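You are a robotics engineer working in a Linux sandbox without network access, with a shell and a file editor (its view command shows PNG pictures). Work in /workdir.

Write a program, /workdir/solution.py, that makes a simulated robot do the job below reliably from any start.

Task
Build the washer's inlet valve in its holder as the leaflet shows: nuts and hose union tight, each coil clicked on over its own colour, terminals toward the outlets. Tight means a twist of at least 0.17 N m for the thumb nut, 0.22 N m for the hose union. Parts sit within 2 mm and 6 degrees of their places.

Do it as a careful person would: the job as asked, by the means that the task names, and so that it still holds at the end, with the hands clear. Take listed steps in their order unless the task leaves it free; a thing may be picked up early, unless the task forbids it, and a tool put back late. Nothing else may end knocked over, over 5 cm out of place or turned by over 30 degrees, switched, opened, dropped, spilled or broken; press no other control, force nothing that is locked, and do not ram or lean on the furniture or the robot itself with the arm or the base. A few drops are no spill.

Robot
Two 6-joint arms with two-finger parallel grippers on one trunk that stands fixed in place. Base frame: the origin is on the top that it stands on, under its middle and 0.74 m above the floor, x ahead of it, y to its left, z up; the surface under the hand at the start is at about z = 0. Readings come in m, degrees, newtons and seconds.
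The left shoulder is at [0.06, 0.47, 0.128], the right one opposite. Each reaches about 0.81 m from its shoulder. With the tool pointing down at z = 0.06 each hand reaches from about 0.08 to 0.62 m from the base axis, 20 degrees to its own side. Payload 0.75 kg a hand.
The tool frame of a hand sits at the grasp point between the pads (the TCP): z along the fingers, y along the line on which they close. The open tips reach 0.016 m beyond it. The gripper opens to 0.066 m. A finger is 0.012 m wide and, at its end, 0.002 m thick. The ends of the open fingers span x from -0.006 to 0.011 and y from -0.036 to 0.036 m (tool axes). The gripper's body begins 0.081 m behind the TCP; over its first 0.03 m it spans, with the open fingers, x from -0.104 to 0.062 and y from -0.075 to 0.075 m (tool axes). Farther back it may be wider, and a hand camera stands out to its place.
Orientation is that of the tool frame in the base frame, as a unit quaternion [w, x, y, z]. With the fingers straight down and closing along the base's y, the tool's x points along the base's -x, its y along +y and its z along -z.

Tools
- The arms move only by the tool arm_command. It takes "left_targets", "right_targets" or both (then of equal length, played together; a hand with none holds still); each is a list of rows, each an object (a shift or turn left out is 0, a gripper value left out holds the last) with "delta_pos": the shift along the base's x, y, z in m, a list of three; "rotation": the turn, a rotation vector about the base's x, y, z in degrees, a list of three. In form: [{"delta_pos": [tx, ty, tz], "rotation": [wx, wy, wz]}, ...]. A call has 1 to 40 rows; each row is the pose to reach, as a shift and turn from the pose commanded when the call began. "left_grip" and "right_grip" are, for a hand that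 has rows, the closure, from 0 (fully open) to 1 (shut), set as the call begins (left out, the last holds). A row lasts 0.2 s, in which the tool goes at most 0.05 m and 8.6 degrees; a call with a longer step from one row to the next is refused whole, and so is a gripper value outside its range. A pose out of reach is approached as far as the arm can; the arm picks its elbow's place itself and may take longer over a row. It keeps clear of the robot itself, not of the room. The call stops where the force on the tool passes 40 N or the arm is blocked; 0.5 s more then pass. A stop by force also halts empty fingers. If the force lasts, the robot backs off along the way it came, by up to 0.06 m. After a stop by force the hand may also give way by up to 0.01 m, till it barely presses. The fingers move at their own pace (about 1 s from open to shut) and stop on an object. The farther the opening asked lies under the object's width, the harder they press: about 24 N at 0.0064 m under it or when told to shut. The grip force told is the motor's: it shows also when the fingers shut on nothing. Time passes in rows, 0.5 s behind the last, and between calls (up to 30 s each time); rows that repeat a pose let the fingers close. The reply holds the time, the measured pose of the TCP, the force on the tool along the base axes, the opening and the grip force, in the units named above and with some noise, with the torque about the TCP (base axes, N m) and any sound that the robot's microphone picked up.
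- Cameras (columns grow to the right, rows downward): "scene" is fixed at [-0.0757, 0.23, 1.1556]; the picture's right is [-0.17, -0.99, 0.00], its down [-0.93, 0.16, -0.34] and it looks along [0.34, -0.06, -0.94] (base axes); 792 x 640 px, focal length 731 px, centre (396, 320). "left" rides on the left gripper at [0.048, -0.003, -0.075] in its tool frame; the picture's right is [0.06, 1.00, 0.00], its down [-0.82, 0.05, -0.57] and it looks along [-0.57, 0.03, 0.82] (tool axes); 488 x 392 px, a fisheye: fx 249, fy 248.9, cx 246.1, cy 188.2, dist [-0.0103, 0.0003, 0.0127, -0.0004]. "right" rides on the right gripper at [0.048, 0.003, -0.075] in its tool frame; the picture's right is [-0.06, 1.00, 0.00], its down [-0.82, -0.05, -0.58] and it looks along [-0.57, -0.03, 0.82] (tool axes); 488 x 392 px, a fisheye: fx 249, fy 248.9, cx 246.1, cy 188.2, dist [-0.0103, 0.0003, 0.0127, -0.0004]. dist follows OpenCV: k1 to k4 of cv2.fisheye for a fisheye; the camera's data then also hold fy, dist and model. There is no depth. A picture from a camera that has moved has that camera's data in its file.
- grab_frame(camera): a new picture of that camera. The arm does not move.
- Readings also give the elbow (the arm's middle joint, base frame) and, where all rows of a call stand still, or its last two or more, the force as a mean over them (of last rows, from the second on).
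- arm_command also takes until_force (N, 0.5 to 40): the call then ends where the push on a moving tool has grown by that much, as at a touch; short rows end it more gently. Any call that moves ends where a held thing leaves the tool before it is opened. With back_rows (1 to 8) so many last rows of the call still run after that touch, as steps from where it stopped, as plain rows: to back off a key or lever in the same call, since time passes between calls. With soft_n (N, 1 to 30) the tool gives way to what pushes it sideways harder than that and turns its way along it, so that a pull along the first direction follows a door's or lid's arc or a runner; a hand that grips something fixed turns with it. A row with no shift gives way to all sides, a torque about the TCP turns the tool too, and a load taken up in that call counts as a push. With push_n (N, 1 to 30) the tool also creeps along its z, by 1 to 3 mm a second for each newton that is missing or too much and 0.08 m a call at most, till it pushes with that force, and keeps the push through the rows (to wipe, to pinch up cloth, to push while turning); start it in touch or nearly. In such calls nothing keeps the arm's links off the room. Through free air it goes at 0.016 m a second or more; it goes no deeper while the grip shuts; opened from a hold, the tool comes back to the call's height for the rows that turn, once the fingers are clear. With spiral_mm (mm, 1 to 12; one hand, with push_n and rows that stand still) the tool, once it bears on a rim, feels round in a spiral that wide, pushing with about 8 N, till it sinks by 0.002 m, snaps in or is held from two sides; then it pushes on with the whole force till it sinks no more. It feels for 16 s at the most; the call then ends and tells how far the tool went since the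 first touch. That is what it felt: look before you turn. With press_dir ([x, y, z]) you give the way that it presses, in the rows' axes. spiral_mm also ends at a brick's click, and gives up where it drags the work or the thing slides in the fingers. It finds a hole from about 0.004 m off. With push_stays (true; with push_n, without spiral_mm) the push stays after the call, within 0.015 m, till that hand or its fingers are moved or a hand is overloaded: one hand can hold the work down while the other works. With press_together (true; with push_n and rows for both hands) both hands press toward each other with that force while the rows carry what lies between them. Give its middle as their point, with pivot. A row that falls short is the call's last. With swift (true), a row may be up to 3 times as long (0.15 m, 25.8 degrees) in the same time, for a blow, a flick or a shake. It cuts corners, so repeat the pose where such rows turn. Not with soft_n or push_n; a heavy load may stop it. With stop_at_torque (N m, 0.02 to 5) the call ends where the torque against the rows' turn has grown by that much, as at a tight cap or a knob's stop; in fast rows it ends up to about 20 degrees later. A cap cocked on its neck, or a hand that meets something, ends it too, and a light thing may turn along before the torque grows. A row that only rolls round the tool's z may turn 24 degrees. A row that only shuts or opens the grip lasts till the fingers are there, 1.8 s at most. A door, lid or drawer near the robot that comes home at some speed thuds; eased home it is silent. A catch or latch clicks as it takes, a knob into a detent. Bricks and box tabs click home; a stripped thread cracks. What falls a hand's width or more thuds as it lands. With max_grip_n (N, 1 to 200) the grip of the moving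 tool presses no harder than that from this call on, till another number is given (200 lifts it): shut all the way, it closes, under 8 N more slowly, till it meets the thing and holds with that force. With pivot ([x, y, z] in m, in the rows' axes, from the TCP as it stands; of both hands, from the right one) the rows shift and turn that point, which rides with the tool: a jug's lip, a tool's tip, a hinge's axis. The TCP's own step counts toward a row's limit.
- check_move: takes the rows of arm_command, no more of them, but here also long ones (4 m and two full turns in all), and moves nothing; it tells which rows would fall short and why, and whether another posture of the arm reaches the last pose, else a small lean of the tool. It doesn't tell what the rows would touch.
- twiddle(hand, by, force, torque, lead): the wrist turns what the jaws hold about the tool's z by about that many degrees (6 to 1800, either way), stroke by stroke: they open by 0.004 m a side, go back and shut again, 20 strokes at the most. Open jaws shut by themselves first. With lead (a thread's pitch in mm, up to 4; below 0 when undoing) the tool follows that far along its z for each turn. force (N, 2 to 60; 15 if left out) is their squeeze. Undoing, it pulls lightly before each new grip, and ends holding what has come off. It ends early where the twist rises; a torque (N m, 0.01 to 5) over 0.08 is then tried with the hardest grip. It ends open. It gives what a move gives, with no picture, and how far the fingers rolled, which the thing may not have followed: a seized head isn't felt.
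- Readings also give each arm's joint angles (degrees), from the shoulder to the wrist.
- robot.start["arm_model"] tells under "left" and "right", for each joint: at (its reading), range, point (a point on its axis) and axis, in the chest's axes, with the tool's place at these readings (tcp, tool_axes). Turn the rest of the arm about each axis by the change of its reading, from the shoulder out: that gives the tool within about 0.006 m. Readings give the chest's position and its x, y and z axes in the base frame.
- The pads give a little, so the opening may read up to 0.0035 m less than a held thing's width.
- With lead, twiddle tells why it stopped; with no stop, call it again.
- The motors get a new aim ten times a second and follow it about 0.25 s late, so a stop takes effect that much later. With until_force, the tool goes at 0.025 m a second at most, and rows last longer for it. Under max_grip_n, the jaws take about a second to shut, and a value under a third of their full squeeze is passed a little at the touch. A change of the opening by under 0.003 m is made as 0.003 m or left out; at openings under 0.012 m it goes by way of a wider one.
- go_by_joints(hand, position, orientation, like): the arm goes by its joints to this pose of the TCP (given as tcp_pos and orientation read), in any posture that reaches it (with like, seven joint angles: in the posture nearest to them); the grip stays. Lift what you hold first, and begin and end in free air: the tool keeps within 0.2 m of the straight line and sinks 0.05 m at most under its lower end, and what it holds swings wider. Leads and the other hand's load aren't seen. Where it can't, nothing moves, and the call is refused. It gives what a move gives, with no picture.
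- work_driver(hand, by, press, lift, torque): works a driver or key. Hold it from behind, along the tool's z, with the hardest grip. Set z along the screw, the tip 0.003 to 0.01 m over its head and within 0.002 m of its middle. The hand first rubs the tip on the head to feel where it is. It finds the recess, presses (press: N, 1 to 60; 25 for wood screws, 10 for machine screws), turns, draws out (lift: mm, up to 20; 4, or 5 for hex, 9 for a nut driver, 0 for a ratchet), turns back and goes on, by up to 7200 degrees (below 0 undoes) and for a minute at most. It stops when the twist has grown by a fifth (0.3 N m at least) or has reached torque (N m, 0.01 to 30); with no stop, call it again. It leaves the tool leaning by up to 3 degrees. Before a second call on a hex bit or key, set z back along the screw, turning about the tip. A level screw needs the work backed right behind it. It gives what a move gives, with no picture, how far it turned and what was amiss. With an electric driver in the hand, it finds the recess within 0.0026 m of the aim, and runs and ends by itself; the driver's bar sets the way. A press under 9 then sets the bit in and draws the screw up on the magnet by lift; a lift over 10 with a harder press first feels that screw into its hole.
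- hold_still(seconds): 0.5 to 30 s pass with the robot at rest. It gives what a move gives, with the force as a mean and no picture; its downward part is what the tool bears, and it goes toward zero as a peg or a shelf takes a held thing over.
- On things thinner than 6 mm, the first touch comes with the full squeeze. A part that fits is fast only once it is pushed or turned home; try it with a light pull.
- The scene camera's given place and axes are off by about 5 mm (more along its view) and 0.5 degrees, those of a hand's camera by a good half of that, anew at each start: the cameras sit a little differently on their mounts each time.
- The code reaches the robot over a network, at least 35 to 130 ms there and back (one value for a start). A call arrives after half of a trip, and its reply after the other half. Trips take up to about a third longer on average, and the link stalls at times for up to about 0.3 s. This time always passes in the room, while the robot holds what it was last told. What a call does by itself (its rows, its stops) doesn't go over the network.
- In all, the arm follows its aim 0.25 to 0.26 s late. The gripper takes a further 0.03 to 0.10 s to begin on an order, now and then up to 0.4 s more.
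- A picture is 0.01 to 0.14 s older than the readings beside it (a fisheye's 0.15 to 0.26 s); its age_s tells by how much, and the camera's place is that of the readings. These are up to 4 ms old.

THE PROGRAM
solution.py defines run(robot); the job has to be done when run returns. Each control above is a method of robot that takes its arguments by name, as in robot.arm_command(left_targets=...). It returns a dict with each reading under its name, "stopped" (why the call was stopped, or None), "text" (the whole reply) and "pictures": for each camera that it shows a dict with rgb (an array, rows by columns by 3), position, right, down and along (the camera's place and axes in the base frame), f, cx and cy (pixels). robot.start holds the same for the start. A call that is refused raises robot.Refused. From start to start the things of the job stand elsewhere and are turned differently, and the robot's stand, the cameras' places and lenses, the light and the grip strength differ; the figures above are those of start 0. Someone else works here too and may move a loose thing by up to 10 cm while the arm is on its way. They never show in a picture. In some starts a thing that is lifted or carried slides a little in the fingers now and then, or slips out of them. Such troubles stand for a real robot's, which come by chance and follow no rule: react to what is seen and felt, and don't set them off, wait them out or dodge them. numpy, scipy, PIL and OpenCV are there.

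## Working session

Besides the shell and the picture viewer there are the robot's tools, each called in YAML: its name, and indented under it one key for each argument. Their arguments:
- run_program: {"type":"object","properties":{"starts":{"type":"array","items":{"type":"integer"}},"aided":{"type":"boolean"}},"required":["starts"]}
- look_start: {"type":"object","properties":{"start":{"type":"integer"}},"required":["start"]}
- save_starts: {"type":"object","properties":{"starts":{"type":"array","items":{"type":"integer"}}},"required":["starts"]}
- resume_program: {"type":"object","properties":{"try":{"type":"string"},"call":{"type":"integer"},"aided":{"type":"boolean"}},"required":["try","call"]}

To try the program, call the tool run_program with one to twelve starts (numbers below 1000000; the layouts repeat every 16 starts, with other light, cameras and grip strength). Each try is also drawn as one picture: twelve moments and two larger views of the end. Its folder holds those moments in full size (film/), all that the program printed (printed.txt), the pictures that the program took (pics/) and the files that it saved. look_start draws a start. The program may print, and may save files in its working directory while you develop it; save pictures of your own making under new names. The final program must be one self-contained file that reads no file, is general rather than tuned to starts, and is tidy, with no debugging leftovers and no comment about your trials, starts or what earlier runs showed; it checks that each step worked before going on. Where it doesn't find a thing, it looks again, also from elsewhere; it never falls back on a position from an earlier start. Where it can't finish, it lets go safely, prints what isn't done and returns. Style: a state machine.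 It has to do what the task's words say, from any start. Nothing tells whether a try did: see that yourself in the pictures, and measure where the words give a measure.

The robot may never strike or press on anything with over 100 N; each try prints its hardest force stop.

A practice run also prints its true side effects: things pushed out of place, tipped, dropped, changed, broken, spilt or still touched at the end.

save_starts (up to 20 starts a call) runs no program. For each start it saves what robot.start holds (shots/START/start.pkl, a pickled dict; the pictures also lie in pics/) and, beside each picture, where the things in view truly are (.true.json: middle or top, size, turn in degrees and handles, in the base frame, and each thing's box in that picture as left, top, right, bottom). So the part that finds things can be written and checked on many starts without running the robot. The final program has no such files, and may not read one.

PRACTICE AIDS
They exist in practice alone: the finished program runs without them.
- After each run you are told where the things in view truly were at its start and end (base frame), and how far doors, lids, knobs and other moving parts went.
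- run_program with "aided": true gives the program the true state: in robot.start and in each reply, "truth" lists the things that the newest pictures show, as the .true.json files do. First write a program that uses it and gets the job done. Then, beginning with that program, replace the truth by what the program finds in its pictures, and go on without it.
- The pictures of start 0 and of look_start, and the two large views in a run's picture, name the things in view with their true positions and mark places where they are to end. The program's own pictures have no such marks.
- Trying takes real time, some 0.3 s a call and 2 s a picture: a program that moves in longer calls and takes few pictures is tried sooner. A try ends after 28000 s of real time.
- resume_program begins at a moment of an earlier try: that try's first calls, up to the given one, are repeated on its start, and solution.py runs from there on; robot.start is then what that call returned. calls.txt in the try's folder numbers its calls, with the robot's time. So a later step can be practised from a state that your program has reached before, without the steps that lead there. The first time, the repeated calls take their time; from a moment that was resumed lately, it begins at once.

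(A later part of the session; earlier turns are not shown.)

```bash
cd /workdir; cat src/h_room.py src/i_steps.py src/j_find.py src/z_run.py
```

```text
# ---------------------------------------------------------------- room for the hand

def hand_points(opening):
    """Points all over the gripper, in the tool's frame."""
    points = []
    for back in (0, 2, 4, 7, 10, 14, 19, 25, 32, 40, 50, 62, 78):
        xs = np.linspace(-0.6 - 0.36 * back, 30 if back > 55 else 7.9 + 0.18 * back, 3 + back // 10)
        ys = opening / 2 / MM + np.linspace(0, min(2 + 0.5 * back, 32), 2 + back // 12)
        points += [(x, side * y, 16.5 - back) for x in xs for y in ys for side in (-1, 1)]
    points += [(x, y, z) for x in np.linspace(-104, 62, 10) for y in np.linspace(-75, 75, 9) for z in (-81, -111)]
    points += [(x, y, -66) for x in (35, 50, 65) for y in (-18, 0, 18)]
    return np.array(points) * MM


class Room:
    """The things that were found, and where the table is bare besides."""

    CELL = 4 * MM
    LOW, HIGH = np.array([-0.15, -0.65]), np.array([0.85, 0.75])
    LEAN = 0.3          # whatever else stands on the table (the leaflet) is taken to lean back by this much

    def __init__(self):
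        self.things, self.mishaps = [], []      # a mishap is a pose at which the hand lately met with trouble
        self.grid = np.stack(np.meshgrid(*map(np.arange, self.LOW, self.HIGH, [self.CELL] * 2), [0], indexing="ij"), -1)[:, :, 0]
        self.free = np.zeros(self.grid.shape[:2], np.float32)

    def map_table(self, views):
        bare, seen = np.zeros((2,) + self.free.shape)
        for view in views:
            pixels = view.pixels(self.grid)
            weight = sample(view.clear, pixels) * (((self.grid - view.pose.p) ** 2).sum(2) < 0.4 ** 2)
            bare, seen = bare + weight * sample(table_mask(view.image, view.arm), pixels), seen + weight
        known = cv2.morphologyEx((bare > 0.3 * seen + 0.1).astype(np.uint8), cv2.MORPH_OPEN, np.ones((5, 5)))
        for thing in self.things:
            near = thing.distance(self.grid.reshape(-1, 3) + thing.pose.p[2] * EZ) < 16 * MM
            known |= near.reshape(known.shape)
        known = cv2.morphologyEx(known, cv2.MORPH_CLOSE, np.ones((5, 5)))
        self.free = self.CELL * (cv2.distanceTransform(known, cv2.DIST_L2, 5) - cv2.distanceTransform(1 - known, cv2.DIST_L2, 5))

    def from_unknown(self, points):
        cells = (points[None, :, 1::-1] - self.LOW[::-1]) / self.CELL
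        return sample(self.free, cells)[0] + self.LEAN * points[:, 2]

    def from_things(self, points, but=()):
        distance = np.full(len(points), 0.1)
        for thing in self.things:
            near = np.linalg.norm(points - thing.pose.p, axis=1) < thing.kind.radius + thing.kind.height + 0.04
            if thing not in but and near.any():
                distance[near] = np.minimum(distance[near], thing.distance(points[near]))
        return distance

    def of_kind(self, kind):
        return [thing for thing in self.things if thing.kind is kind]


class Grip:
    """How a kind of thing is taken: between which heights and across what width (mm), and in which ways.
    It is put in only with the hand at one of the pitches; a spare pitch will do to move it about on the table.
    The fingers need room only till it is within drop (mm) of its seat."""

    def __init__(self, span, width, pitches=(0,), spare=(), yaws=(0,), spots=((0, 0),), rolls=(0,), squeeze=66,
                 turns=False, drop=0):
        self.span, self.width, self.turns, self.drop = np.array(span) * MM, width * MM, turns, drop * MM
        self.shut, self.wide = max(width - squeeze, 0) * MM, self.width + 2 * PICK_GAP
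        self.detour = 2.5 if spare else 6           # the cost beyond which setting it down halfway is weighed
        self.ways, self.spare_ways = (
            [(abs(pitch) / 25 + (abs(roll) / 8) ** 2 + np.hypot(*np.subtract(spot, spots[0])) / 15,
              self.tool_pose(np.array(spot) * MM, yaw * DEG, pitch * DEG, roll * DEG))
             for pitch in chosen for yaw in yaws for spot in spots for roll in rolls] for chosen in (pitches, spare))

    def tool_pose(self, spot, yaw, pitch, roll):
        """The tool's pose in the thing's frame."""
        axes = hand_axes(yaw, pitch) @ turn(roll * EX)
        middle = self.span.mean()
        depth = (middle - self.span[0] - 4.2 * MM * abs(np.sin(pitch))) / np.cos(pitch)
        across = 0 if self.turns else 3.7 * MM - 0.09 * depth       # what is to be turned is held on the wrist's axis
        return Pose(np.r_[spot, middle] - axes @ (across, 0, 16.5 * MM - depth), axes)


class Pinch:
    """How a thing is taken where it fell: at which of its points and across what width (mm), closing along which of its
    axes. Let go askew by up to leeway (degrees), it still drops onto its foot."""

    def __init__(self, point, width, leeway, axis=EY, squeeze=66):
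        self.point, self.width, self.leeway, self.axis = np.array(point) * MM, width * MM, leeway * DEG, axis
        self.shut, self.wide = max(width - squeeze, 0) * MM, (width + 7) * MM


PICK_GAP, PLACE_GAP = 5 * MM, 2.5 * MM      # between a finger and the thing, on the way down and up
TIP_CORNERS = np.array([(x, 0, 16.5) for x in (-0.6, 7.9)]) * MM


def lift_needed(tool, floor):
    """How far the tool has to rise for its tips to be above that height."""
    return max(floor - tool(TIP_CORNERS)[:, 2].min(), 0)


def stance_cost(arm, room, tool, opening, but):
    """How awkward it is for the hand to stand there and rise from there; infinite where it cannot."""
    points = tool(hand_points(opening))
    bulk = np.linalg.norm(points - tool.p, axis=1) > 0.07       # far from the tips, the hand's place is less sure
    clearance = points[bulk, 2].min() - 4 * MM if points[:, 2].min() > 0 else 0
    for rise in (0, 12 * MM, 24 * MM):
        if clearance > 0.4 * MM:
            clearance = min(clearance, (room.from_things(points + rise * EZ, but) - 4 * MM * bulk).min())
    clearance = min(clearance, np.hypot(*(points - arm.shoulder)[:, :2].T).min() - arm.GIRTH)
    joints = arm.posture(tool) if clearance > 0.4 * MM else None
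    intrusion = max(0.01 - room.from_unknown(points).min(), 0)
    if joints is None or intrusion > 0.05 or arm.posture(tool.raised(0.04)) is None:
        return np.inf
    elbow, bend, wrist = np.degrees(joints[[2, 4, 5]])
    mishaps = np.reshape([tool.way_to(pose) for pose in room.mishaps], (-1, 6)) / (0.04, 0.04, 0.1, 0.5, 0.5, 0.5)
    return (4 * np.exp(-clearance / (3 * MM)) + intrusion / 0.01 + 3 * np.exp(-(mishaps ** 2).sum(1)).sum()
            + (max(55 - elbow, 0, elbow - 140, 40 - bend) / 15) ** 2 + (wrist / 150) ** 4)


class Route:
    """A way for one arm to bring a thing from where it is to a goal, which for a relay is on the table."""

    def __init__(self, cost, arm, grip, hold, start, goal, relay=False):
        self.cost, self.arm, self.grip, self.hold = cost, arm, grip, hold
        self.start, self.goal, self.relay = start, goal, relay


def cheapest(found):
    return sorted((route for route in found if route.cost < np.inf), key=lambda route: route.cost)


def routes(arm, room, thing, goal, grip, start=None, spare=False):
    """The arm's ways of doing that, best first."""
    found, start = [], start or thing.pose
    if max(arm.radius(start.p), arm.radius(goal.p)) < 0.72:
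        for cost, hold in sorted(grip.ways + grip.spare_ways * spare, key=lambda way: way[0]):
            if any(route.cost < cost + 0.6 for route in found):
                break
            hold = hold.raised(lift_needed(hold, 0.5 * MM - min(start.p[2], goal.p[2])))
            ends = [sorted(((stance_cost(arm, room, pose.raised(rise) @ hold, grip.width + 2 * gap, [thing]), k, pose)
                            for k, pose in enumerate(thing.kind.alike(end))), key=lambda entry: entry[:2])[:3]
                    for end, gap, rise in ((start, PICK_GAP, 0), (goal, PLACE_GAP, grip.drop))]
            found += [Route(cost + a + b, arm, grip, hold, first, last) for a, _, first in ends[0] for b, _, last in ends[1]]
    return cheapest(found)


def free_spots(arms, room, thing, count):
    """Places on the bare table that these arms reach well, the best first."""
    spots = room.grid[::3, ::3].reshape(-1, 3)
    space = np.minimum(room.from_unknown(spots), room.from_things(spots + 5 * MM * EZ, [thing])) - thing.kind.radius
    reach = np.max([abs(np.linalg.norm(spots[:, :2] - arm.shoulder[:2], axis=1) - 0.35) for arm in arms], 0)
    merit = np.minimum(space, 0.045 * (3 - len(arms))) - reach + np.minimum(np.linalg.norm(spots, axis=1), 0.17) - (space < 0.015)
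    for _ in range(count):
        best = merit.argmax()
        merit[np.linalg.norm(spots - spots[best], axis=1) < 0.04] = -np.inf
        if space[best] > 5 * MM:
            yield spots[best]


def asides(room, thing, route):
    """The ways of leaving a route's load on a free spot instead, best first."""
    arm, grip, hold = route.arm, route.grip, route.hold
    goals = [upright(*spot, yaw * DEG) for spot in free_spots([arm], room, thing, 3) for yaw in range(0, 360, 45)]
    return cheapest(Route(stance_cost(arm, room, goal @ hold, grip.wide, [thing]), arm, grip, hold, route.start, goal, True)
                    for goal in goals)


def relays(giver, taker, room, thing, goal, grip):
    """The giver's ways of setting a thing down on the table where the taker can fetch it to the goal, best first."""
    found = []
    for spot in free_spots((giver, taker), room, thing, 4):
        spot = upright(*spot, goal.yaw)
        first = routes(giver, room, thing, spot, grip, spare=True)
        second = first and routes(taker, room, thing, goal, grip, spot)
        found += [Route(route.cost + second[0].cost, giver, grip, route.hold, route.start, route.goal, True)
                  for route in first if second]
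        if any(route.cost < 3 for route in found):
            break
    return cheapest(found)


# ---------------------------------------------------------------- standing a fallen thing up

STEEP, LEVEL = np.radians([-46, -40, -34, -26, 34, 42, 48, 54]), np.radians([-20, 0, 20])     # pitches of the hand


def pinchings(arm, room, thing, start, pitches):
    """The arm's ways of taking a thing where it fell, as routes that go nowhere, best first."""
    found, lying = [], Thing(thing.kind, start)
    for rank, pinch in enumerate(PINCHES.get(thing.kind, ())):
        poses = sorted(thing.kind.alike(start)[:12], key=lambda pose: abs(pose.R[2] @ pinch.axis))
        slants = np.abs([pose.R[2] @ pinch.axis for pose in poses])
        for pose, side, pitch in product(poses[:(slants < min(slants[0] + 0.1, 0.35)).sum()], (-1, 1), pitches):
            across = side * pose.R @ pinch.axis
            axes = hand_axes(np.arctan2(-across[0], across[1]), pitch)
            axes = turn(np.cross(axes[:, 1], across)) @ axes
            for depth in (12, 14.5):
                tool = Pose(pose(pinch.point) - axes @ np.array([3.3, 0, depth]) * MM, axes)
                tool = tool.raised(lift_needed(tool, lying.bottom + 0.9 * MM))
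                cost = stance_cost(arm, room, tool, pinch.wide, [thing]) + max(pitch, 0) + 0.3 * rank + 0.5 * (depth - 12)
                if cost < np.inf and min(lying.distance(tool.raised(rise)(hand_points(pinch.wide))).min()
                                         for rise in (0, 8 * MM, 16 * MM)) > 1 * MM:
                    found.append(Route(cost, arm, pinch, pose.inverse @ tool, pose, pose))
                    break
    return cheapest(found)


def tippings(arm, room, thing, start, pitches, tilt):
    """The arm's ways of setting a fallen thing down on a free spot at about that tilt, best first."""
    kind, options, found = thing.kind, {}, []
    for taking, pitch in product(pinchings(arm, room, thing, start, pitches), pitches):
        lying = Thing(kind, kind.grounded(kind.centred(hand_axes(0, pitch) @ taking.hold.R.T)))
        askew = abs(lying.pose.tilt - tilt) / (20 * DEG if tilt else min(taking.grip.leeway, 20 * DEG if pitches is LEVEL else np.inf))
        if askew < 1:
            cost = taking.cost + 3 * askew ** 2 + (lying.middle[2] - 15 * MM) / (8 * MM) * (kind is COIL)
            pose = lying.pose.raised(lift_needed(lying.pose @ taking.hold, 0.9 * MM))
            options.setdefault((pitch, round(pose.tilt / DEG), round(lying.top / MM)), (cost, taking, pose))
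    spots = list(free_spots([arm], room, thing, 5)) if options else []
    for cost, taking, lying in sorted(options.values(), key=lambda option: option[0]):
        if not any(route.cost < cost + 0.6 for route in found):
            for spot, heading in product(spots, np.arange(8) * 45 * DEG):
                goal = upright(*spot, arm.azimuth(spot) + heading) @ lying
                more = stance_cost(arm, room, goal @ taking.hold, taking.grip.wide, [thing])
                found.append(Route(cost + more, arm, taking.grip, taking.hold, taking.start, goal, True))
    return cheapest(found)


def turnings(arms, room, thing):
    """The ways of giving a fallen thing a quarter turn toward standing, or of moving a thing to where it is easier to take."""
    def best(start, pitches, tilt):
        return cheapest(route for arm in arms for route in tippings(arm, room, thing, start, pitches, tilt))

    stance = min(thing.kind.stances, key=lambda stance: abs(stance.tilt - thing.pose.tilt))
    if not thing.fallen:
        return best(thing.pose, LEVEL, 0)
    tilt = 90 * DEG if thing.pose.tilt > 150 * DEG else 0
    found = best(thing.pose, STEEP, tilt)
    if not any(route.cost < 6 for route in found):
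        for move in best(thing.pose, LEVEL, stance.tilt)[:8]:
            move.cost += min([route.cost for route in best(move.goal, STEEP, tilt)] + [12]) + 1
            found.append(move)
            if move.cost < 6:
                break
    return cheapest(found)


# ---------------------------------------------------------------- the leaflet's steps

LEANS = (0, -15, -25, 15, 25, 35)
GRIPS = {
    BODY: Grip((4, 16.5), 32, (0, 10, 20), yaws=(90,), spots=((0, 30), (0, 33))),
    DIAPHRAGM: Grip((10, 16), 12, LEANS, squeeze=7.5),
    PLUNGER: Grip((17, 30), 7, LEANS),
    TUBE: Grip((25, 42), 17.3, LEANS),
    PLATE: Grip((-3.5, 7.5), 32, (0, 15, 25, 35), spots=((0, 0), (-12, 0)), rolls=(0, -4, 4, -8, 8), drop=2.5),
    NUT: Grip((3, 14), 22, spare=LEANS[1:], turns=True),
    STRAINER: Grip((18, 28), 12, LEANS),
    SEAL: Grip((0.5, 5.5), 24, spare=LEANS[1:], squeeze=3.2),
    UNION: Grip((4, 19), 35, spare=LEANS[1:], turns=True),
    COIL: Grip((18, 26), 30, spare=LEANS[1:], yaws=(90, -90)),
}
PINCHES = {
    BODY: [Pinch((0, 30, 10), 32, 20, EX), Pinch((-60, 0, 14), 36, 20), Pinch((60, 0, 14), 36, 20)],
    DIAPHRAGM: [Pinch((0, 0, 1.5), 23, 45, squeeze=11), Pinch((0, 0, 12), 12, 45, squeeze=7.5)],
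    PLUNGER: [Pinch((0, 0, 21), 7, 3), Pinch((0, 0, 9), 7, 3)],
    TUBE: [Pinch((0, 0, 6.5), 30, 25), Pinch((0, 0, 20), 17.3, 25), Pinch((0, 0, 33), 17.3, 25)],
    PLATE: [Pinch((x, 0, 2), 32, 20) for x in (0, -20, 20, -45, 45, -65, 65)],
    NUT: [Pinch((0, 0, 8.6), 22, 25), Pinch((0, 7, 7), 14, 25, EZ)],
    STRAINER: [Pinch((0, 0, 14), 24, 35), Pinch((0, 0, 5), 17.2, 35), Pinch((0, 0, 23), 12, 35)],
    SEAL: [Pinch((0, 0, 3), 24, 45, squeeze=3.2)],
    UNION: [Pinch((0, 0, 10), 35, 35), Pinch((0, 0, 32), 17, 35)],
    COIL: [Pinch((0, 0, 13), 30, 30, EX), Pinch((0, -4, 10.5), 38, 30)],
}
THREADS = {NUT: (1 * MM, 0.17), UNION: (1.8 * MM, 0.22)}      # pitch, and twist when tight
MOUTHS = {PLUNGER: [(0, 0, z) for z in (10, 11, 12)], TUBE: spots_round(10, 4.3)}     # dark till it sits in its seat
STRADDLE = {BODY: (27, 24), DIAPHRAGM: (6, 16), PLUNGER: (0, 30), TUBE: (6, 42), PLATE: (22, 4), STRAINER: (6, 28),
            SEAL: (17, 5), COIL: (21, 26)}      # opening and height (mm) at which the fingertips can press a thing down


class Step:
    """One thing to put in. Its seat is in the body's frame; it meets its guides at these heights above the seat, and
    comes to rest on its thread at rest above it."""

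    def __init__(self, name, kind, seat, *guides, rest=0.0):
        self.name, self.kind, self.seat = name, kind, Pose(np.array(seat) * MM)
        self.guides, self.entry, self.rest = np.array(guides) * MM, guides[0] * MM, rest * MM


SIDES = {-80: "left", -40: "left", 0: "middle", 40: "right", 80: "right"}
BODY_IN_HOLDER = Pose((0, -15 * MM, 12 * MM))
STEPS = ([Step("valve body", BODY, (0, 0, 0), 13)]
         + [Step(SIDES[x] + " diaphragm", DIAPHRAGM, (x, 0, 15), 9) for x in BORES]
         + [Step(SIDES[x] + " plunger", PLUNGER, (x, 0, 21), 10) for x in BORES]
         + [Step(SIDES[x] + " guide tube", TUBE, (x, 0, 19.5), 31.5, 11.5) for x in BORES]
         + [Step("clamp plate", PLATE, (0, 0, 28), 33.5, 19.5)]
         + [Step(SIDES[x] + " thumb nut", NUT, (x, 0, 32), 16, rest=5.7) for x in STUDS]
         + [Step("strainer", STRAINER, (0, INLET, 32), 13), Step("seal", SEAL, (0, INLET, 32 + FLANGE), 11.8),
            Step("hose union", UNION, (0, INLET, 37.7), 8.5, rest=5.6)]
         + [Step(SIDES[x] + " coil", COIL, (x, 0, 32), 29.5) for x in (0, -40, 40)])


# ---------------------------------------------------------------- telling the things apart

TRUNK = 0.07        # the radius of the robot's own foot
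RACK_HOLES = [Pose((side * x * MM, 0, 5 * MM)) for x in (-15.3, 24.7, 64.7) for side in (-1, 1)]


def hue(colour):
    return np.angle(np.log(colour) @ np.exp(2j * np.pi * np.arange(3) / 3))


def coil_colour(coil):
    return "red" if hue(coil.colour) < 27 * DEG else "yellow" if hue(coil.colour) < 58 * DEG else "green"


def ring_colours(body, views):
    """The colours of the three outlets' rings, in the order of the bores."""
    hues = [hue(colour_of(body, views, [(x + across, -22, 15.2) for across in (-1.5, 0, 1.5)], [body])) for x in BORES]
    return [("red", "yellow", "green")[rank] for rank in np.argsort(np.argsort(hues))]


def coloured_like(kind, colour):
    """Whether a colour, in shares of the table's, is one that this kind of thing can have."""
    red, green = np.log(colour[:2] / colour[2])
    grey = 0.1 < red < 0.75 and abs(green - 0.4 * red) < 0.15
    return {DIAPHRAGM: colour[0] < 0.3 and colour.max() < 0.7, STRAINER: red < -0.1 and colour[2] > 0.65,
            TUBE: grey and colour[0] > 1.1, UNION: grey and 0.6 < colour[0] < 1.9, PLATE: grey,
            NUT: red > 0.75 and green > 0.5 * red and colour[0] > 0.35,
            SEAL: red > 0.8 and green < 0.65 * red and colour[0] > 0.5,
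            COIL: max(red, green) > 0.25 and colour.max() > 0.35}.get(kind, True)


def stands_free(thing, views, others):
    """Whether bare table shows round a thing, wherever the others do not hide it: not so round a printed picture."""
    points = circle_points(thing.middle * (1, 1, 0), thing.kind.radius + 30 * MM, EX, EY, 4 * MM)[0]
    bare = np.concatenate([table_mask(colours_at(view, points, others + [thing]), view.arm)
                           for view in best_views(thing.kind, thing.pose, views)])
    return bare.sum() + 4 > 0.45 * len(bare)


def right_way_up(coil, views):
    """A coil that stands on one of its ends is upright if its terminals show from above, as a thin line of brass."""
    ends = sorted([coil.pose, COIL.flipped(coil.pose)], key=lambda pose: pose.tilt)
    across = ends[0](np.array([(x, y, 24.5) for y in np.linspace(-21.8, -16.2, 9) for x in (-5.5, -3.5, 3.5, 5.5)]) * MM)
    lines = []
    for view in views:
        colours = colours_at(view, across, []) / view.arm.table_colour
        if len(colours) == len(across):
            brass = (colours[:, 1] - colours[:, 2]).reshape(9, 4).mean(1)
            lines += [brass[k] - max(brass[:k].min(), brass[k + 1:].min()) for k in (3, 4, 5)]
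    say("brass", np.array(lines))  # DEV
    if lines:
        coil.pose = ends[int(max(lines) < 0.08)]
    return coil


def apart(thing, others):
    return all(other.distance(thing.pose([(0, 0, 0.75 * thing.kind.height)]))[0] > 2 * MM for other in others)


def surest(found, views, count, things):
    """The first so many of these (merit, thing) that look like their kind and do not take each other's room."""
    kept = []
    for merit, thing in sorted(found, key=lambda entry: -entry[0]):
        if (len(kept) < count and apart(thing, kept) and coloured_like(thing.kind, thing.colour)
                and stands_free(thing, views, things)):
            kept.append(thing)
    return kept


def seen_in(views, thing, things, spread=FLAT, **options):
    """A thing, with its colour, as the best of these views show it among the other things."""
    views, blockers = best_views(thing.kind, thing.pose, views), thing.neighbours(things)
    seen = fit(thing.kind, thing.pose, views, spread, blockers=blockers, **options)
    seen.colour = colour_of(seen, views, blockers=blockers)
    return seen


def usual_poses(kind, height, maps, count, things):
    """The likeliest poses, each with its score, of so many things that stand as they were laid out."""
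    if kind is PLUNGER:
        return [(0.3, rack.pose @ hole) for rack in things if rack.kind is RACK for hole in RACK_HOLES]
    return maps.candidates(kind, Pose(height * EZ), count + (2 if kind.period else 8))


def find(kind, height, maps, count, things):
    """Up to so many things of a kind, besides these things, that stand as they were laid out."""
    seen = [(score, seen_in(maps.views, Thing(kind, pose), things))
            for score, pose in usual_poses(kind, height, maps, count, things) if apart(Thing(kind, pose), things)]
    return surest([(score + thing.support, thing) for score, thing in seen if thing.support > 0.42], maps.views, count, things)


def rests(thing, things):
    """Whether a thing there would touch the table or something else, and reach into nothing."""
    edges, core = thing.pose(joined(piece.edges(EZ, 3 * MM) for piece in thing.kind.shape)[0]), thing.pose(thing.kind.core)
    near = thing.neighbours(things)
    return (abs(min([edges[:, 2].min()] + [other.gap(edges).min() for other in near])) < 3 * MM
            and all((other.gap(core) < -1 * MM).mean() < 0.1 for other in near))


def strangers(views, things):
    """Places where several views show something small on the bare table that is none of these things."""
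    places, found = [], []
    for view in views:
        _, _, stats, centres = cv2.connectedComponentsWithStats((table_mask(view.image, view.arm) * view.clear == 0).astype(np.uint8))
        for area, ray in zip(stats[1:, cv2.CC_STAT_AREA], view.lens.rays(centres[1:]) @ view.pose.R.T):
            reach = (view.pose.p[2] - 8 * MM) / max(-ray[2], 1e-3)
            place = view.pose.p + reach * ray
            if reach < 0.5 and 8 * MM < np.sqrt(area) * reach / view.lens.focal[0] < 50 * MM and not any(
                    thing.distance([place])[0] < 15 * MM or np.linalg.norm(thing.middle - place) < 25 * MM for thing in things):
                places.append(place)
    places = np.reshape([place for place in places if np.linalg.norm(place) > TRUNK], (-1, 3))
    while len(places):
        near = np.linalg.norm(places[:, None] - places, axis=2) < 15 * MM
        most = near[near.sum(1).argmax()]
        if most.sum() < 2:
            break
        found.append(places[most].mean(0))
        places = places[np.linalg.norm(places - found[-1], axis=1) > 0.06]
    return found


def find_lost(kind, height, maps, count, things):
    """As find, for things that may have fallen: they lie anyhow, on the table or on and against what stands there."""
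    views = [blind_to(things, view) for view in maps.views]
    lying = usual_poses(kind, height, maps, count, things)
    lying += [one for stance in kind.stances for one in maps.candidates(kind, stance, count + 4)]
    perched = list(lying)
    for base in things:
        corners = base.pose(base.kind.corners)[:, :2]
        low, high = np.maximum(corners.min(0) - 25 * MM, maps.low), np.minimum(corners.max(0) + 25 * MM, maps.high)
        if base.kind in (HOLDER, RACK, STAND) and (high - low).min() > 30 * MM:
            above = EdgeMaps(views, low, high)
            perched += [one for z in range(4, 53 if base.kind is HOLDER else 21, 8) for stance in kind.stances
                        for one in above.candidates(kind, stance.raised(z * MM), 3)]
    perched = [(score, pose) for score, pose in perched
               if all(np.median(other.distance(pose.raised(8 * MM)(kind.spots))) > 2 * MM for other in things)]
    seen = [(0.05, seen_in(views, Thing(kind, pose), things)) for _, pose in lying]
    seen += [(0, seen_in(views, Thing(kind, pose), things, LOOSE, reaches=(6, 4, 3, 2, 1.5, 1.5)))
             for _, pose in sorted(perched, key=lambda entry: -entry[0])[:40]]
    found = [(bonus + thing.support, thing) for bonus, thing in seen if thing.support > 0.42 and rests(thing, things)]
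    for merit, thing in sorted(found, key=lambda entry: -entry[0])[:4]: say('   cand', thing, thing.pose.tilt / DEG, merit, thing.colour)  # DEV
    return [right_way_up(thing, best_views(kind, thing.pose, maps.views)) if kind is COIL and np.sin(thing.pose.tilt) < 0.4
            else thing for thing in surest(found, maps.views, count, things)]


def run(robot):
    Job(robot).run()
```

```bash
cd /workdir; cat src/e_calib.py | head -150; cat exp/rec.py; cat exp/x.py; cat exp/slip.py; cat rm.py; cat ed.py
```

```text
# ---------------------------------------------------------------- calibration on the table's texture

CELL = 0.7 * MM
PATCH = 20


def table_colour(views):
    """The table fills most of the views, so its colour is their usual one."""
    return np.median(np.vstack([view.image[::4, ::4][view.clear[::4, ::4] > 0] for view in views]), 0)


def table_mask(colours, arm):
    """1 for the colours that this arm's camera gives the bare table, in light or shade."""
    red, green, blue = np.moveaxis(np.log((colours + 3) / arm.table_colour), -1, 0)
    tint = np.log(arm.table_colour[2] / arm.table_colour[0])
    bare = (blue - red > -0.55 * tint) & (blue - red < 0.6) & (blue - green < 0.35) & (blue - green > -0.15) & (blue > -0.8)
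    return bare.astype(np.float32)


class TableMap:
    """The table's fine texture in a view, as seen from straight above on a grid that all views share."""

    SIZE = 640

    def __init__(self, view):
        middle = view.pose.p + 0.3 * view.pose.p[2] * view.pose.R[:, 2]
        self.corner = np.round(middle[:2] / CELL).astype(int) - self.SIZE // 2
        x, y = np.meshgrid(*(CELL * (self.corner[:, None] + np.arange(self.SIZE))), indexing="ij")
        points = np.stack([x, y, 0 * x], -1)
        pixels = view.pixels(points)
        bare = cv2.erode(table_mask(view.image, view.arm), np.ones((7, 7))) * view.clear
        sharp = ((points - view.pose.p) ** 2).sum(2) < 0.45 * view.pose.p[2]
        valid = ((sample(bare, pixels) > 0.99) & sharp).astype(np.float32)
        shade = sample(np.log(view.image.sum(2) + 1), pixels) * valid
        fine, coarse = (cv2.GaussianBlur(shade, (0, 0), s) / (cv2.GaussianBlur(valid, (0, 0), s) + 1e-6)
                        for s in (1.2, 5))
        self.texture = (fine - coarse) * valid
        self.cover = cv2.blur(valid, (2 * PATCH + 1,) * 2) > 0.97

    def covers(self, cell, margin):
        i, j = cell - self.corner
        return min(i, j) >= margin and max(i, j) < self.SIZE - margin and self.cover[i, j]

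    def patch(self, cell, half):
        i, j = cell - self.corner
        return self.texture[i - half:i + half + 1, j - half:j + half + 1]


def peak_offset(before, at, after):
    return 0.5 * (before - after) / np.minimum(before - 2 * at + after, -1e-9)


def match_table(views, search):
    """Pairs of views, and their pairs of rays, that show the same spot of the table."""
    maps, pairs, rays = [TableMap(view) for view in views], [], []
    low, high = np.min([m.corner for m in maps], 0), np.max([m.corner for m in maps], 0) + TableMap.SIZE
    for cell in np.stack(np.meshgrid(*map(np.arange, low, high, (30, 30))), -1).reshape(-1, 2):
        seen = [k for k, m in enumerate(maps) if m.covers(cell, PATCH + search)]
        if len(seen) < 2:
            continue
        spot = np.r_[cell * CELL, 0]
        a = min(seen, key=lambda k: np.linalg.norm(views[k].pose.p - spot))
        for b in seen:
            if b == a:
                continue
            score = cv2.matchTemplate(maps[b].patch(cell, PATCH + search), maps[a].patch(cell, PATCH),
                                      cv2.TM_CCOEFF_NORMED)
            i, j = np.unravel_index(score.argmax(), score.shape)
            if score[i, j] > 0.55 and 0 < min(i, j) and max(i, j) < 2 * search:
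                shift = [i + peak_offset(*score[i - 1:i + 2, j]), j + peak_offset(*score[i, j - 1:j + 2]), search]
                pairs.append((a, b))
                rays.append((views[a].pose.inverse(spot), views[b].pose.inverse(spot + (np.array(shift) - search) * CELL)))
    return np.array(pairs), unit(np.array(rays).reshape(-1, 2, 3))


def match_equations(poses, pairs, rays, scale):
    """Normal equations for small moves of the cameras that bring matched rays together, and the misses in pixels."""
    places, axes = np.array([pose.p for pose in poses]), np.array([pose.R for pose in poses])

    def misses(moves):
        p = [places[pairs[:, k]] + moves[6 * k:6 * k + 3] for k in (0, 1)]
        R = [(turn(moves[6 * k + 3:6 * k + 6]) @ axes)[pairs[:, k]] for k in (0, 1)]
        ray = np.einsum("nij,nj->ni", R[0], rays[:, 0])
        spots = p[0] - ray * (p[0][:, 2:] / ray[:, 2:])
        return 250 * (unit(np.einsum("nji,nj->ni", R[1], spots - p[1])) - rays[:, 1])

    miss = misses(np.zeros(12))
    slopes = np.stack([(misses(1e-6 * e) - miss) / 1e-6 for e in np.eye(12)], -1)
    jacobian = np.zeros((len(pairs), 3, len(poses), 6))
    for k in (0, 1):
        jacobian[np.arange(len(pairs)), :, pairs[:, k]] = slopes[..., 6 * k:6 * k + 6]
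    jacobian, size = jacobian.reshape(miss.size, -1), np.linalg.norm(miss, axis=1)
    weighted = jacobian.T / np.repeat(0.3 ** 2 * (1 + (size / scale) ** 2), 3)
    return weighted @ jacobian, weighted @ miss.ravel(), size


ARM_ERRORS = np.r_[[2 * DEG] * 6, [2 * MM] * 3, [0.3 * DEG] * 2, [3 * MM] * 3, [0.3 * DEG] * 3]
READING_ERRORS = np.repeat([0.15 * MM, 0.05 * DEG], 3)


def with_errors(arm, errors):
    """The chain and the camera's mount under errors of the joints, of the foot and of the mount."""
    chain = arm.told.corrected(errors[:6], errors[6:9], np.r_[errors[9:11], 0])
    return chain, arm.told_mount.moved(errors[11:14], errors[14:])


def calibrate(arms, views):
    """Corrects the arms' chains and mounts so that all views agree; returns each arm's count of good matches."""
    for arm in arms:
        arm.table_colour = table_colour([view for view in views if view.arm is arm])
    count = len(ARM_ERRORS)
    owner = np.array([arms.index(view.arm) for view in views])
    spread = np.r_[np.tile(ARM_ERRORS, len(arms)), np.tile(READING_ERRORS, len(views))]
    values = np.zeros(len(spread))
    errors, wobble = values[:count * len(arms)].reshape(-1, count), values[count * len(arms):].reshape(-1, 6)

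    def cameras(change):
        settings = [with_errors(arm, own + change) for arm, own in zip(arms, errors)]
        return [settings[k][0].pose(view.joints) @ settings[k][1] for view, k in zip(views, owner)]

    for search, noise in ((48, 1.5), (10, 0.7), (4, 0.4)):
        pairs, rays = match_table(views, search)
        if len(pairs) < 30:
            return [0] * len(arms)
        poses = cameras(0)
        effect = np.zeros((len(views), 6, len(arms), count))
        for column, change in enumerate(1e-6 * np.eye(count)):
            effect[np.arange(len(views)), :, owner, column] = [a.way_to(b) / 1e-6 for a, b in zip(poses, cameras(change))]
        effect = np.hstack([effect.reshape(wobble.size, -1), np.eye(wobble.size)])
        for scale in np.geomspace(search / 2, noise, 10):
            poses = [pose.moved(way[:3], way[3:]) for pose, way in zip(cameras(0), wobble)]
            normal, pull, size = match_equations(poses, pairs, rays, scale)
            values -= np.linalg.solve(effect.T @ normal @ effect + np.diag(spread ** -2),
                                      effect.T @ pull + values / spread ** 2)
        for arm, own in zip(arms, errors):
            arm.chain, arm.mount = with_errors(arm, own)
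        for view in views:
            view.place()
    calibrate.info = errors, wobble, size  # DEV
    return [int(((size < 1) & (owner[pairs] == k).all(1)).sum()) for k in range(len(arms))]


# ---- development recorder
import pickle as _pk, traceback as _tb, time as _time, io as _io, glob as _glob, sys as _sys
RESUME = None   # (run folder, checkpoint number)
STOP = None     # stop when this many steps are built
class Rec:
    def __init__(s, robot):
        s._r = robot; s.start = robot.start; s.Refused = robot.Refused; s.log = []; s.n = 0; s.t = 0
    def __getattr__(s, name):
        f = getattr(s._r, name)
        def g(**k):
            r = f(**k); s.n += 1; s.t = r.get('time_s', s.t)
            s.log.append({'n': s.n, 'call': name, 'args': k, 'reply': r}); return r
        return g
    def note(s, **k): s.log.append({'n': s.n, 'call': 'note', **k})
    def save(s): _pk.dump({'start': s.start, 'log': s.log}, open('log.pkl', 'wb'))
def _fmt(x):
    if isinstance(x, Thing): return '%s %s y%.1f s%.2f' % (x.kind.name, np.round(x.pose.p * 1000, 1), x.pose.yaw / DEG, x.support)
    if isinstance(x, np.ndarray) and x.shape == (6,): return '[%.1f %.1f %.1f | %.1f %.1f %.1f]' % (*(x[:3] * 1000), *np.degrees(x[3:]))
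    if isinstance(x, (float, np.floating)): return '%.4g' % x if abs(x) < .1 else '%.2f' % x
    return str(x)
_print = print
def say(*a):
    with open('say.txt', 'a') as f: _print('%d/%.0f' % (REC.n, REC.t), *map(_fmt, a), file=f)
def tell(*a): say('!!', *a); _print('%d' % REC.n, *[str(x)[:300] for x in a], flush=True)
def extra(arm): return [line[:90] for line in arm.reply["text"].split("\n") if not line.startswith(("left", "right", "chest", "time"))]
class _P(_pk.Pickler):
    def persistent_id(s, o):
        if o is REC: return ('rec',)
        if isinstance(o, type) and globals().get(o.__name__) is o and o.__module__ == Pose.__module__: return ('g', o.__name__)
        if isinstance(o, Kind): return ('g', next(k for k, v in globals().items() if v is o))
        if isinstance(o, Step) and o in STEPS: return ('step', STEPS.index(o))
        if isinstance(o, Grip): return ('grip', next(k for k, v in globals().items() if isinstance(v, Kind) and GRIPS.get(v) is o))
        if isinstance(o, View):
            if not hasattr(o, 'file'):
                o.file = 'view%d_%d.pkl' % (REC.n, id(o)); d = {k: v for k, v in o.__dict__.items() if k not in ('image', 'clear', 'arm')}
                _P(open(o.file, 'wb')).dump((o.arm.side, d))
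            return ('view', o.file)
    def reducer_override(s, o):
        if not isinstance(o, type) and type(o).__module__ == Pose.__module__ and hasattr(o, '__dict__') and not callable(type(o).__dict__.get('__get__')) and type(o).__name__ in globals():
            return object.__new__, (type(o),), o.__dict__
        return NotImplemented
class _U(_pk.Unpickler):
    views = {}
    def persistent_load(s, p):
        if p[0] == 'rec': return REC
        if p[0] == 'g': return globals()[p[1]]
        if p[0] == 'step': return STEPS[p[1]]
        if p[0] == 'grip': return GRIPS[globals()[p[1]]]
        if p[1] not in _U.views:
            side, d = _U(open(_glob.glob('/workdir/runs/*/' + p[1])[0], 'rb')).load(); v = object.__new__(View); v.__dict__.update(d); v.side = side; _U.views[p[1]] = v
        return _U.views[p[1]]
def restore(folder, n):
    job, name = _U(open(_glob.glob('/workdir/runs/%s*/ck%d_*.pkl' % (folder, n))[-1], 'rb')).load()
    for a in job.arms: hasattr(a, 'commanded') or a.note_aim(a.aim)
    for v in _U.views.values(): v.arm = job.arms[v.side == 'right']
    return job, name
class Stop(BaseException): pass
def checkpoint(job, state):
    if not _glob.glob('ck%d_*.pkl' % REC.n): _P(open('ck%d_%s.pkl' % (REC.n, state.__name__), 'wb')).dump((job, state.__name__))
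    if STOP is not None and len(job.built) >= STOP and state.__name__ == 'choose': raise Stop
def run(robot):
    rec = Rec(robot); globals()['REC'] = rec; globals()['print'] = tell
    np.set_printoptions(precision=2, suppress=True, linewidth=200)
    try:
        if RESUME and robot.start['time_s'] > 1:
            job, name = restore(*RESUME); rec.n = RESUME[1]; job.__dict__.pop('survey', 0); job.begin = getattr(job, name); globals().get('patch', id)(job); job.run()
        else: main(rec)
    except Stop: pass
    except Exception: _print(_tb.format_exc()[-1500:])
    rec.save()
Job.PATIENCE = 8
# dev: let things slip at a random moment of each first carry, and let the job recover
_rng=None; _carry=Job.carry; _choose=Job.choose; _give_up=Job.give_up
def true_of(job,p,r=.03):
    T=[t for t in job.arm.reply.get('truth',[]) if np.hypot(*(np.array(t['centre'][:2])-p[:2]))<r]
    return [(t['name'],t['centre'],t['yaw'],t.get('tilt')) for t in T]
def carry(s):
    global _rng
    if _rng is None: _rng=np.random.default_rng(SEED+int(abs(s.arms[0].told.tool.p[0])*1e6))
    done=s.__dict__.setdefault('slipped',[])
    if s.step.name in done or isinstance(s.grip,Pinch) or (ONLY and s.step.kind.name not in ONLY) or (s.route.relay and _rng.random()<.5): return _carry(s)
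    done.append(s.step.name); a=s.arm; r=s.route
    goal=(r.goal@r.hold).raised(10*MM) if r.relay else (s.seat()@s.turned).raised(s.step.entry+10*MM)@s.held.inverse
    h=s.skyline+28*MM+s.hang
    path=a.plan(a.way_up(a.pose,h)+a.way_up(goal,h)[::-1]+[goal],.035)
    u=_rng.random(); k=int(len(path)*(_rng.uniform(0,.35) if u<EARLY else _rng.uniform(.35,1) if u<.9 else 1)); k=min(max(k,1),len(path))
    aims=[a.resting(j) for j in path]
    a.send(aims[:k]); more=aims[k:k+3] or [aims[-1]]*3
    a.send(more,s.grip.width+8*MM); a.wait(1.0)
    say('SLIP',s.step.name,k,len(path),a.pose.p*1000); _print(REC.n,'SLIP',s.step.name,k,len(path))
    s.troubles+=1
    return s.recover
carry.__name__='carry'; Job.carry=carry
def choose(s):
    if s.thing is None or s.troubles:
        for t in s.room.of_kind(s.todo[0].kind) if s.todo else []:
            if t not in s.built and s.troubles: say('KNOWN',t,t.pose.tilt/DEG,true_of(s,t.middle))
    return _choose(s)
choose.__name__='choose'; Job.choose=choose
def give_up(s):
    _print(REC.n,'GAVE UP',s.todo[0].name); say('GAVE UP')
    if s.todo[0].kind is BODY: return _give_up(s)
    _give_up(s); k=s.todo[0].kind
    skip={DIAPHRAGM:(DIAPHRAGM,PLUNGER),STRAINER:(STRAINER,SEAL),TUBE:(TUBE,COIL),PLATE:(PLATE,NUT,COIL)}.get(k,(k,))
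    s.todo=[t for t in s.todo if t.kind not in skip]; s.thing=s.held=None; s.troubles=s.misses=s.tamps=0; s.surveys=1
    return s.choose
give_up.__name__='give_up'; Job.give_up=give_up
SEED=0; ONLY=(); EARLY=.6; Job.PATIENCE=8
# offline: take_stock + choose for every step on the saved surveys
exec(open("/workdir/off.py").read()); exec(open("/workdir/sv.py").read().replace("from off import *",""))
exec(open('/workdir/exp/rec.py').read())
class _R: start=None; Refused=Exception
REC=Rec(_R())
def job_of(s):
    A,V=survey(s); j=object.__new__(Job); j.arms=A; j.arm=A[0]; j.room,j.built,j.todo=Room(),[],list(STEPS); j.surveys=1; j.thing=j.held=None; j.rings=['red','yellow','green']
    ok=j.take_stock(V,TABLE); j.room.map_table(V); return j,ok
if __name__=='__main__':
  _say=say
  for s in map(int,sys.argv[1:]):
    t0=time.time(); say=lambda *a:0; j,ok=job_of(s); print('start',s,ok,'%.0f s'%(time.time()-t0)); out=[]
    while j.todo:
        t0=time.time()
        try: j.choose()
        except Trouble as e: out.append('%s: %s'%(j.todo.pop(0).name,e)); continue
        r=j.route; out.append('%s %s%.1f%s(%d)%s'%(j.step.kind.name[-5:],r.arm.side[0],r.cost,'R'*r.relay,heading_and_lean(r.hold.R)[1][:2].round(2).__abs__().max()/DEG,'[%.0fs]'%(time.time()-t0) if time.time()-t0>3 else '')); j.thing.pose=r.goal
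        if not r.relay: j.built.append(j.thing); j.todo.pop(0); j.thing=None
        if len(out)>30: break
    print('  '+'; '.join(out),flush=True)
def edit(f,*pairs):
    s=open(f).read()
    for a,b in pairs:
        if isinstance(a,tuple):
            i=s.index(a[0]); j=s.index(a[1],i); s=s[:i]+b+s[j:]
        else:
            assert a in s,(f,a); s=s.replace(a,b)
    open(f,'w').write(s)
```

```bash
cd /workdir; cat ds.py; cat t9.py; cat t13.py; cat t14.py; cat show.py; ls runs; df -h /workdir | tail -1
```

```text
# builds v/checks.pkl : for each check, the job state and its views
exec(open('/workdir/hh.py').read().split("if __name__")[0])
def dataset(runs,state):
    for run in runs:
        C=cks(run); job0,_=ck(run,[n for n,s in C if s=='choose'][0]); VV=run_views(run,job0); start,log=load(run); E={e['n']:e for e in log if e['call']!='note'}
        for (n,s),(m,_) in zip(C,C[1:]+[(9999,0)]):
            if s==state:
                job,_=ck(run,n); V=[(k,v) for k,v in VV.items() if n<k<=m]
                if V: yield run,n,job,[v for k,v in V],[E[k]['reply'].get('truth',[]) for k,v in V]
def looks(runs):
    """(run,n,job at carry,views of the choose/take state before it)"""
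    for run in runs:
        C=cks(run); job0,_=ck(run,[n for n,s in C if s=='choose'][0]); VV=run_views(run,job0)
        for (n,s),(m,t) in zip(C,C[1:]):
            if t=='carry' and s=='choose':
                job,_=ck(run,m); V=[v for k,v in VV.items() if n<k<=m]
                if V: yield run,m,job,V
exec(open('/workdir/ds.py').read())
say=lambda *a:_print(*map(_fmt,a))
for run,n,ks in (('036_start44',460,(464,473)),('036_start33',1122,(1123,1134)),('036_start33',1187,(1188,1200)),('036_start33',1155,(1156,1167)),('036_start33',1220,(1221,1232)),('030_start34',1474,(1475,1486))):
    n=[m for m,s in cks(run) if s=='search' and abs(m-n)<6][0]
    job,_=ck(run,n); VV=run_views(run,job); V=[v for k,v in VV.items() if ks[0]<=k<=ks[1]]
    things=[t for t in job.room.things if t is not job.thing]; place=job.thing.middle; t0=time.time()
    F=find_lost(job.thing.kind,0,EdgeMaps(V,*(place[:2]+[[-.17],[.17]])),1,things); say(run,n,len(V),'->',*F,*[f.pose.tilt/DEG for f in F],time.time()-t0)
exec(open('/workdir/ds.py').read())
say=lambda *a:_print(*map(_fmt,a))
np.set_printoptions(precision=2,suppress=True,linewidth=200)
# core colours of things in surveys, and strangers
for run in ('037_start46','037_start47','036_start33','034_start42','034_start54','036_start45'):
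    C=cks(run); n=[n for n,s in C if s=='choose'][0]; job,_=ck(run,n); VV=run_views(run,job); V=[v for k,v in VV.items() if k<=n]
    T=job.room.things
    for k in (PLUNGER,TUBE,NUT,UNION,STRAINER,DIAPHRAGM):
        say(run[4:],k.name,*[colour_of(t,best_views(k,t.pose,V),(k.core/MM).tolist(),t.neighbours(T)) for t in T if t.kind is k])
    say('strangers',*[p.round(3) for p in strangers(V,T)], '| without nuts, plungers, diaphragms',len(strangers(V,[t for t in T if t.kind not in (NUT,DIAPHRAGM)])))
    if run=='037_start46':
        for a,b in ((1254,1268),(1269,1376),(1926,1939),(602,615),(616,722)):
            m=[n for n,s in C if n>=b][0]; j,_=ck(run,m); say(a,'strangers',*[p.round(3) for p in strangers([v for k,v in VV.items() if a<=k<=b],j.room.things)])
exec(open('/workdir/ds.py').read())
say=lambda *a:_print(*map(_fmt,a))
np.set_printoptions(precision=2,suppress=True,linewidth=200)
def ins(job,views,blind):
    t=job.thing; seat,kind,B=t.pose,t.kind,t.neighbours(job.room.things)
    home=best_fit(kind,[seat.moved(s) for s in (FEELERS[1:6] if blind else FEELERS[:1])],views,IN_SEAT,reaches=(2.5,2,1.5,1.5),blockers=B); high=best_fit(kind,[seat.raised(z*MM) for z in (4,8,12)],views,IN_SEAT,blockers=B)
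    seen=high if high.support>home.support+.1 else home; w=seat.way_to(seen.pose)
    return '%.2f %.2f xy%.1f z%4.1f t%.1f'%(home.support,high.support,np.hypot(*w[:2])*1000,w[2]*1000,np.hypot(*w[3:5])/DEG)
out=[]
for run in sys.argv[1:]:
    C=cks(run); job0,_=ck(run,[n for n,s in C if s=='choose'][0]); VV=run_views(run,job0)
    for (n,s),(m,s2) in zip(C,C[1:]+[(9999,0)]):
        if s=='check':
            job,_=ck(run,n); V=[v for k,v in VV.items() if n<k<=m]; k=job.thing.kind
            if V and k in (DIAPHRAGM,PLATE,NUT,STRAINER,SEAL,UNION):
                out.append('%-10s %s %4d %-8s| %s | %s '%(k.name[-9:],run[4:][-2:],n,s2,ins(job,V[:1],0),ins(job,V[:1],1))+('|| %s | %s'%(ins(job,V,0),ins(job,V,1)) if len(V)>2 else ''))
_print('\n'.join(sorted(out)))
# show.py run n1 n2 ... : pictures taken at (or just before) these call numbers
import sys,glob,pickle
from PIL import Image,ImageDraw
import numpy as np
d=pickle.load(open(glob.glob(f'/workdir/runs/{sys.argv[1]}*/log.pkl')[0],'rb'))
P=[(e['n'],list(e['reply']['pictures'].values())[0]['rgb']) for e in d['log'] if e['call']=='grab_frame']
args=sys.argv[2:]; crop=None
if args[0]=='c': crop=(144,40,344,240); args=args[1:]
if args[0]=='C': crop=(94,20,394,320); args=args[1:]
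ns=[]
for a in args:
    if '-' in a: lo,hi=map(int,a.split('-')); ns+=[n for n,_ in P if lo<=n<=hi]
    else: ns.append(int(a))
ims=[]
for n in ns:
    k,rgb=[p for p in P if p[0]<=n][-1]; im=Image.fromarray(rgb)
    if crop: im=im.crop(crop).resize((390,390),Image.BICUBIC)
    ImageDraw.Draw(im).text((3,3),str(k),fill='yellow'); ims.append(im)
cols=min(len(ims),5 if crop else 4); w=max(i.width for i in ims);h=max(i.height for i in ims); W=Image.new('RGB',(w*cols,h*((len(ims)+cols-1)//cols)))
for k,i in enumerate(ims): W.paste(i,((k%cols)*w,(k//cols)*h))
W.save('/workdir/v/m.png')
002_start5
003_start0
004_start0
005_start0
006_start0
006_start1
007_start0
008_start0
009_start11
009_start5
010_start0
011_start0
012_start17
012_start18
012_start19
012_start20
012_start22
012_start23
012_start24
012_start26
012_start27
012_start28
012_start30
012_start31
014_start17
014_start19
015_start17
016_start17
017_start17
018_start17
019_start17
020_start17
021_start17
022_start17
023_start17
024_start17
025_start17
026_start32
026_start33
026_start34
026_start35
026_start36
026_start37
027_start32
027_start33
027_start34
027_start35
028_start32
028_start33
028_start34
028_start35
029_start34
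030_start34
031_start17
031_start18
032_start38
032_start39
032_start40
032_start41
033_start38
033_start39
033_start40
033_start41
034_start41
034_start42
034_start43
034_start54
035_start54
036_start33
036_start34
036_start44
036_start45
037_start46
037_start47
/dev/vda        252G   14G   68G  18% /
```

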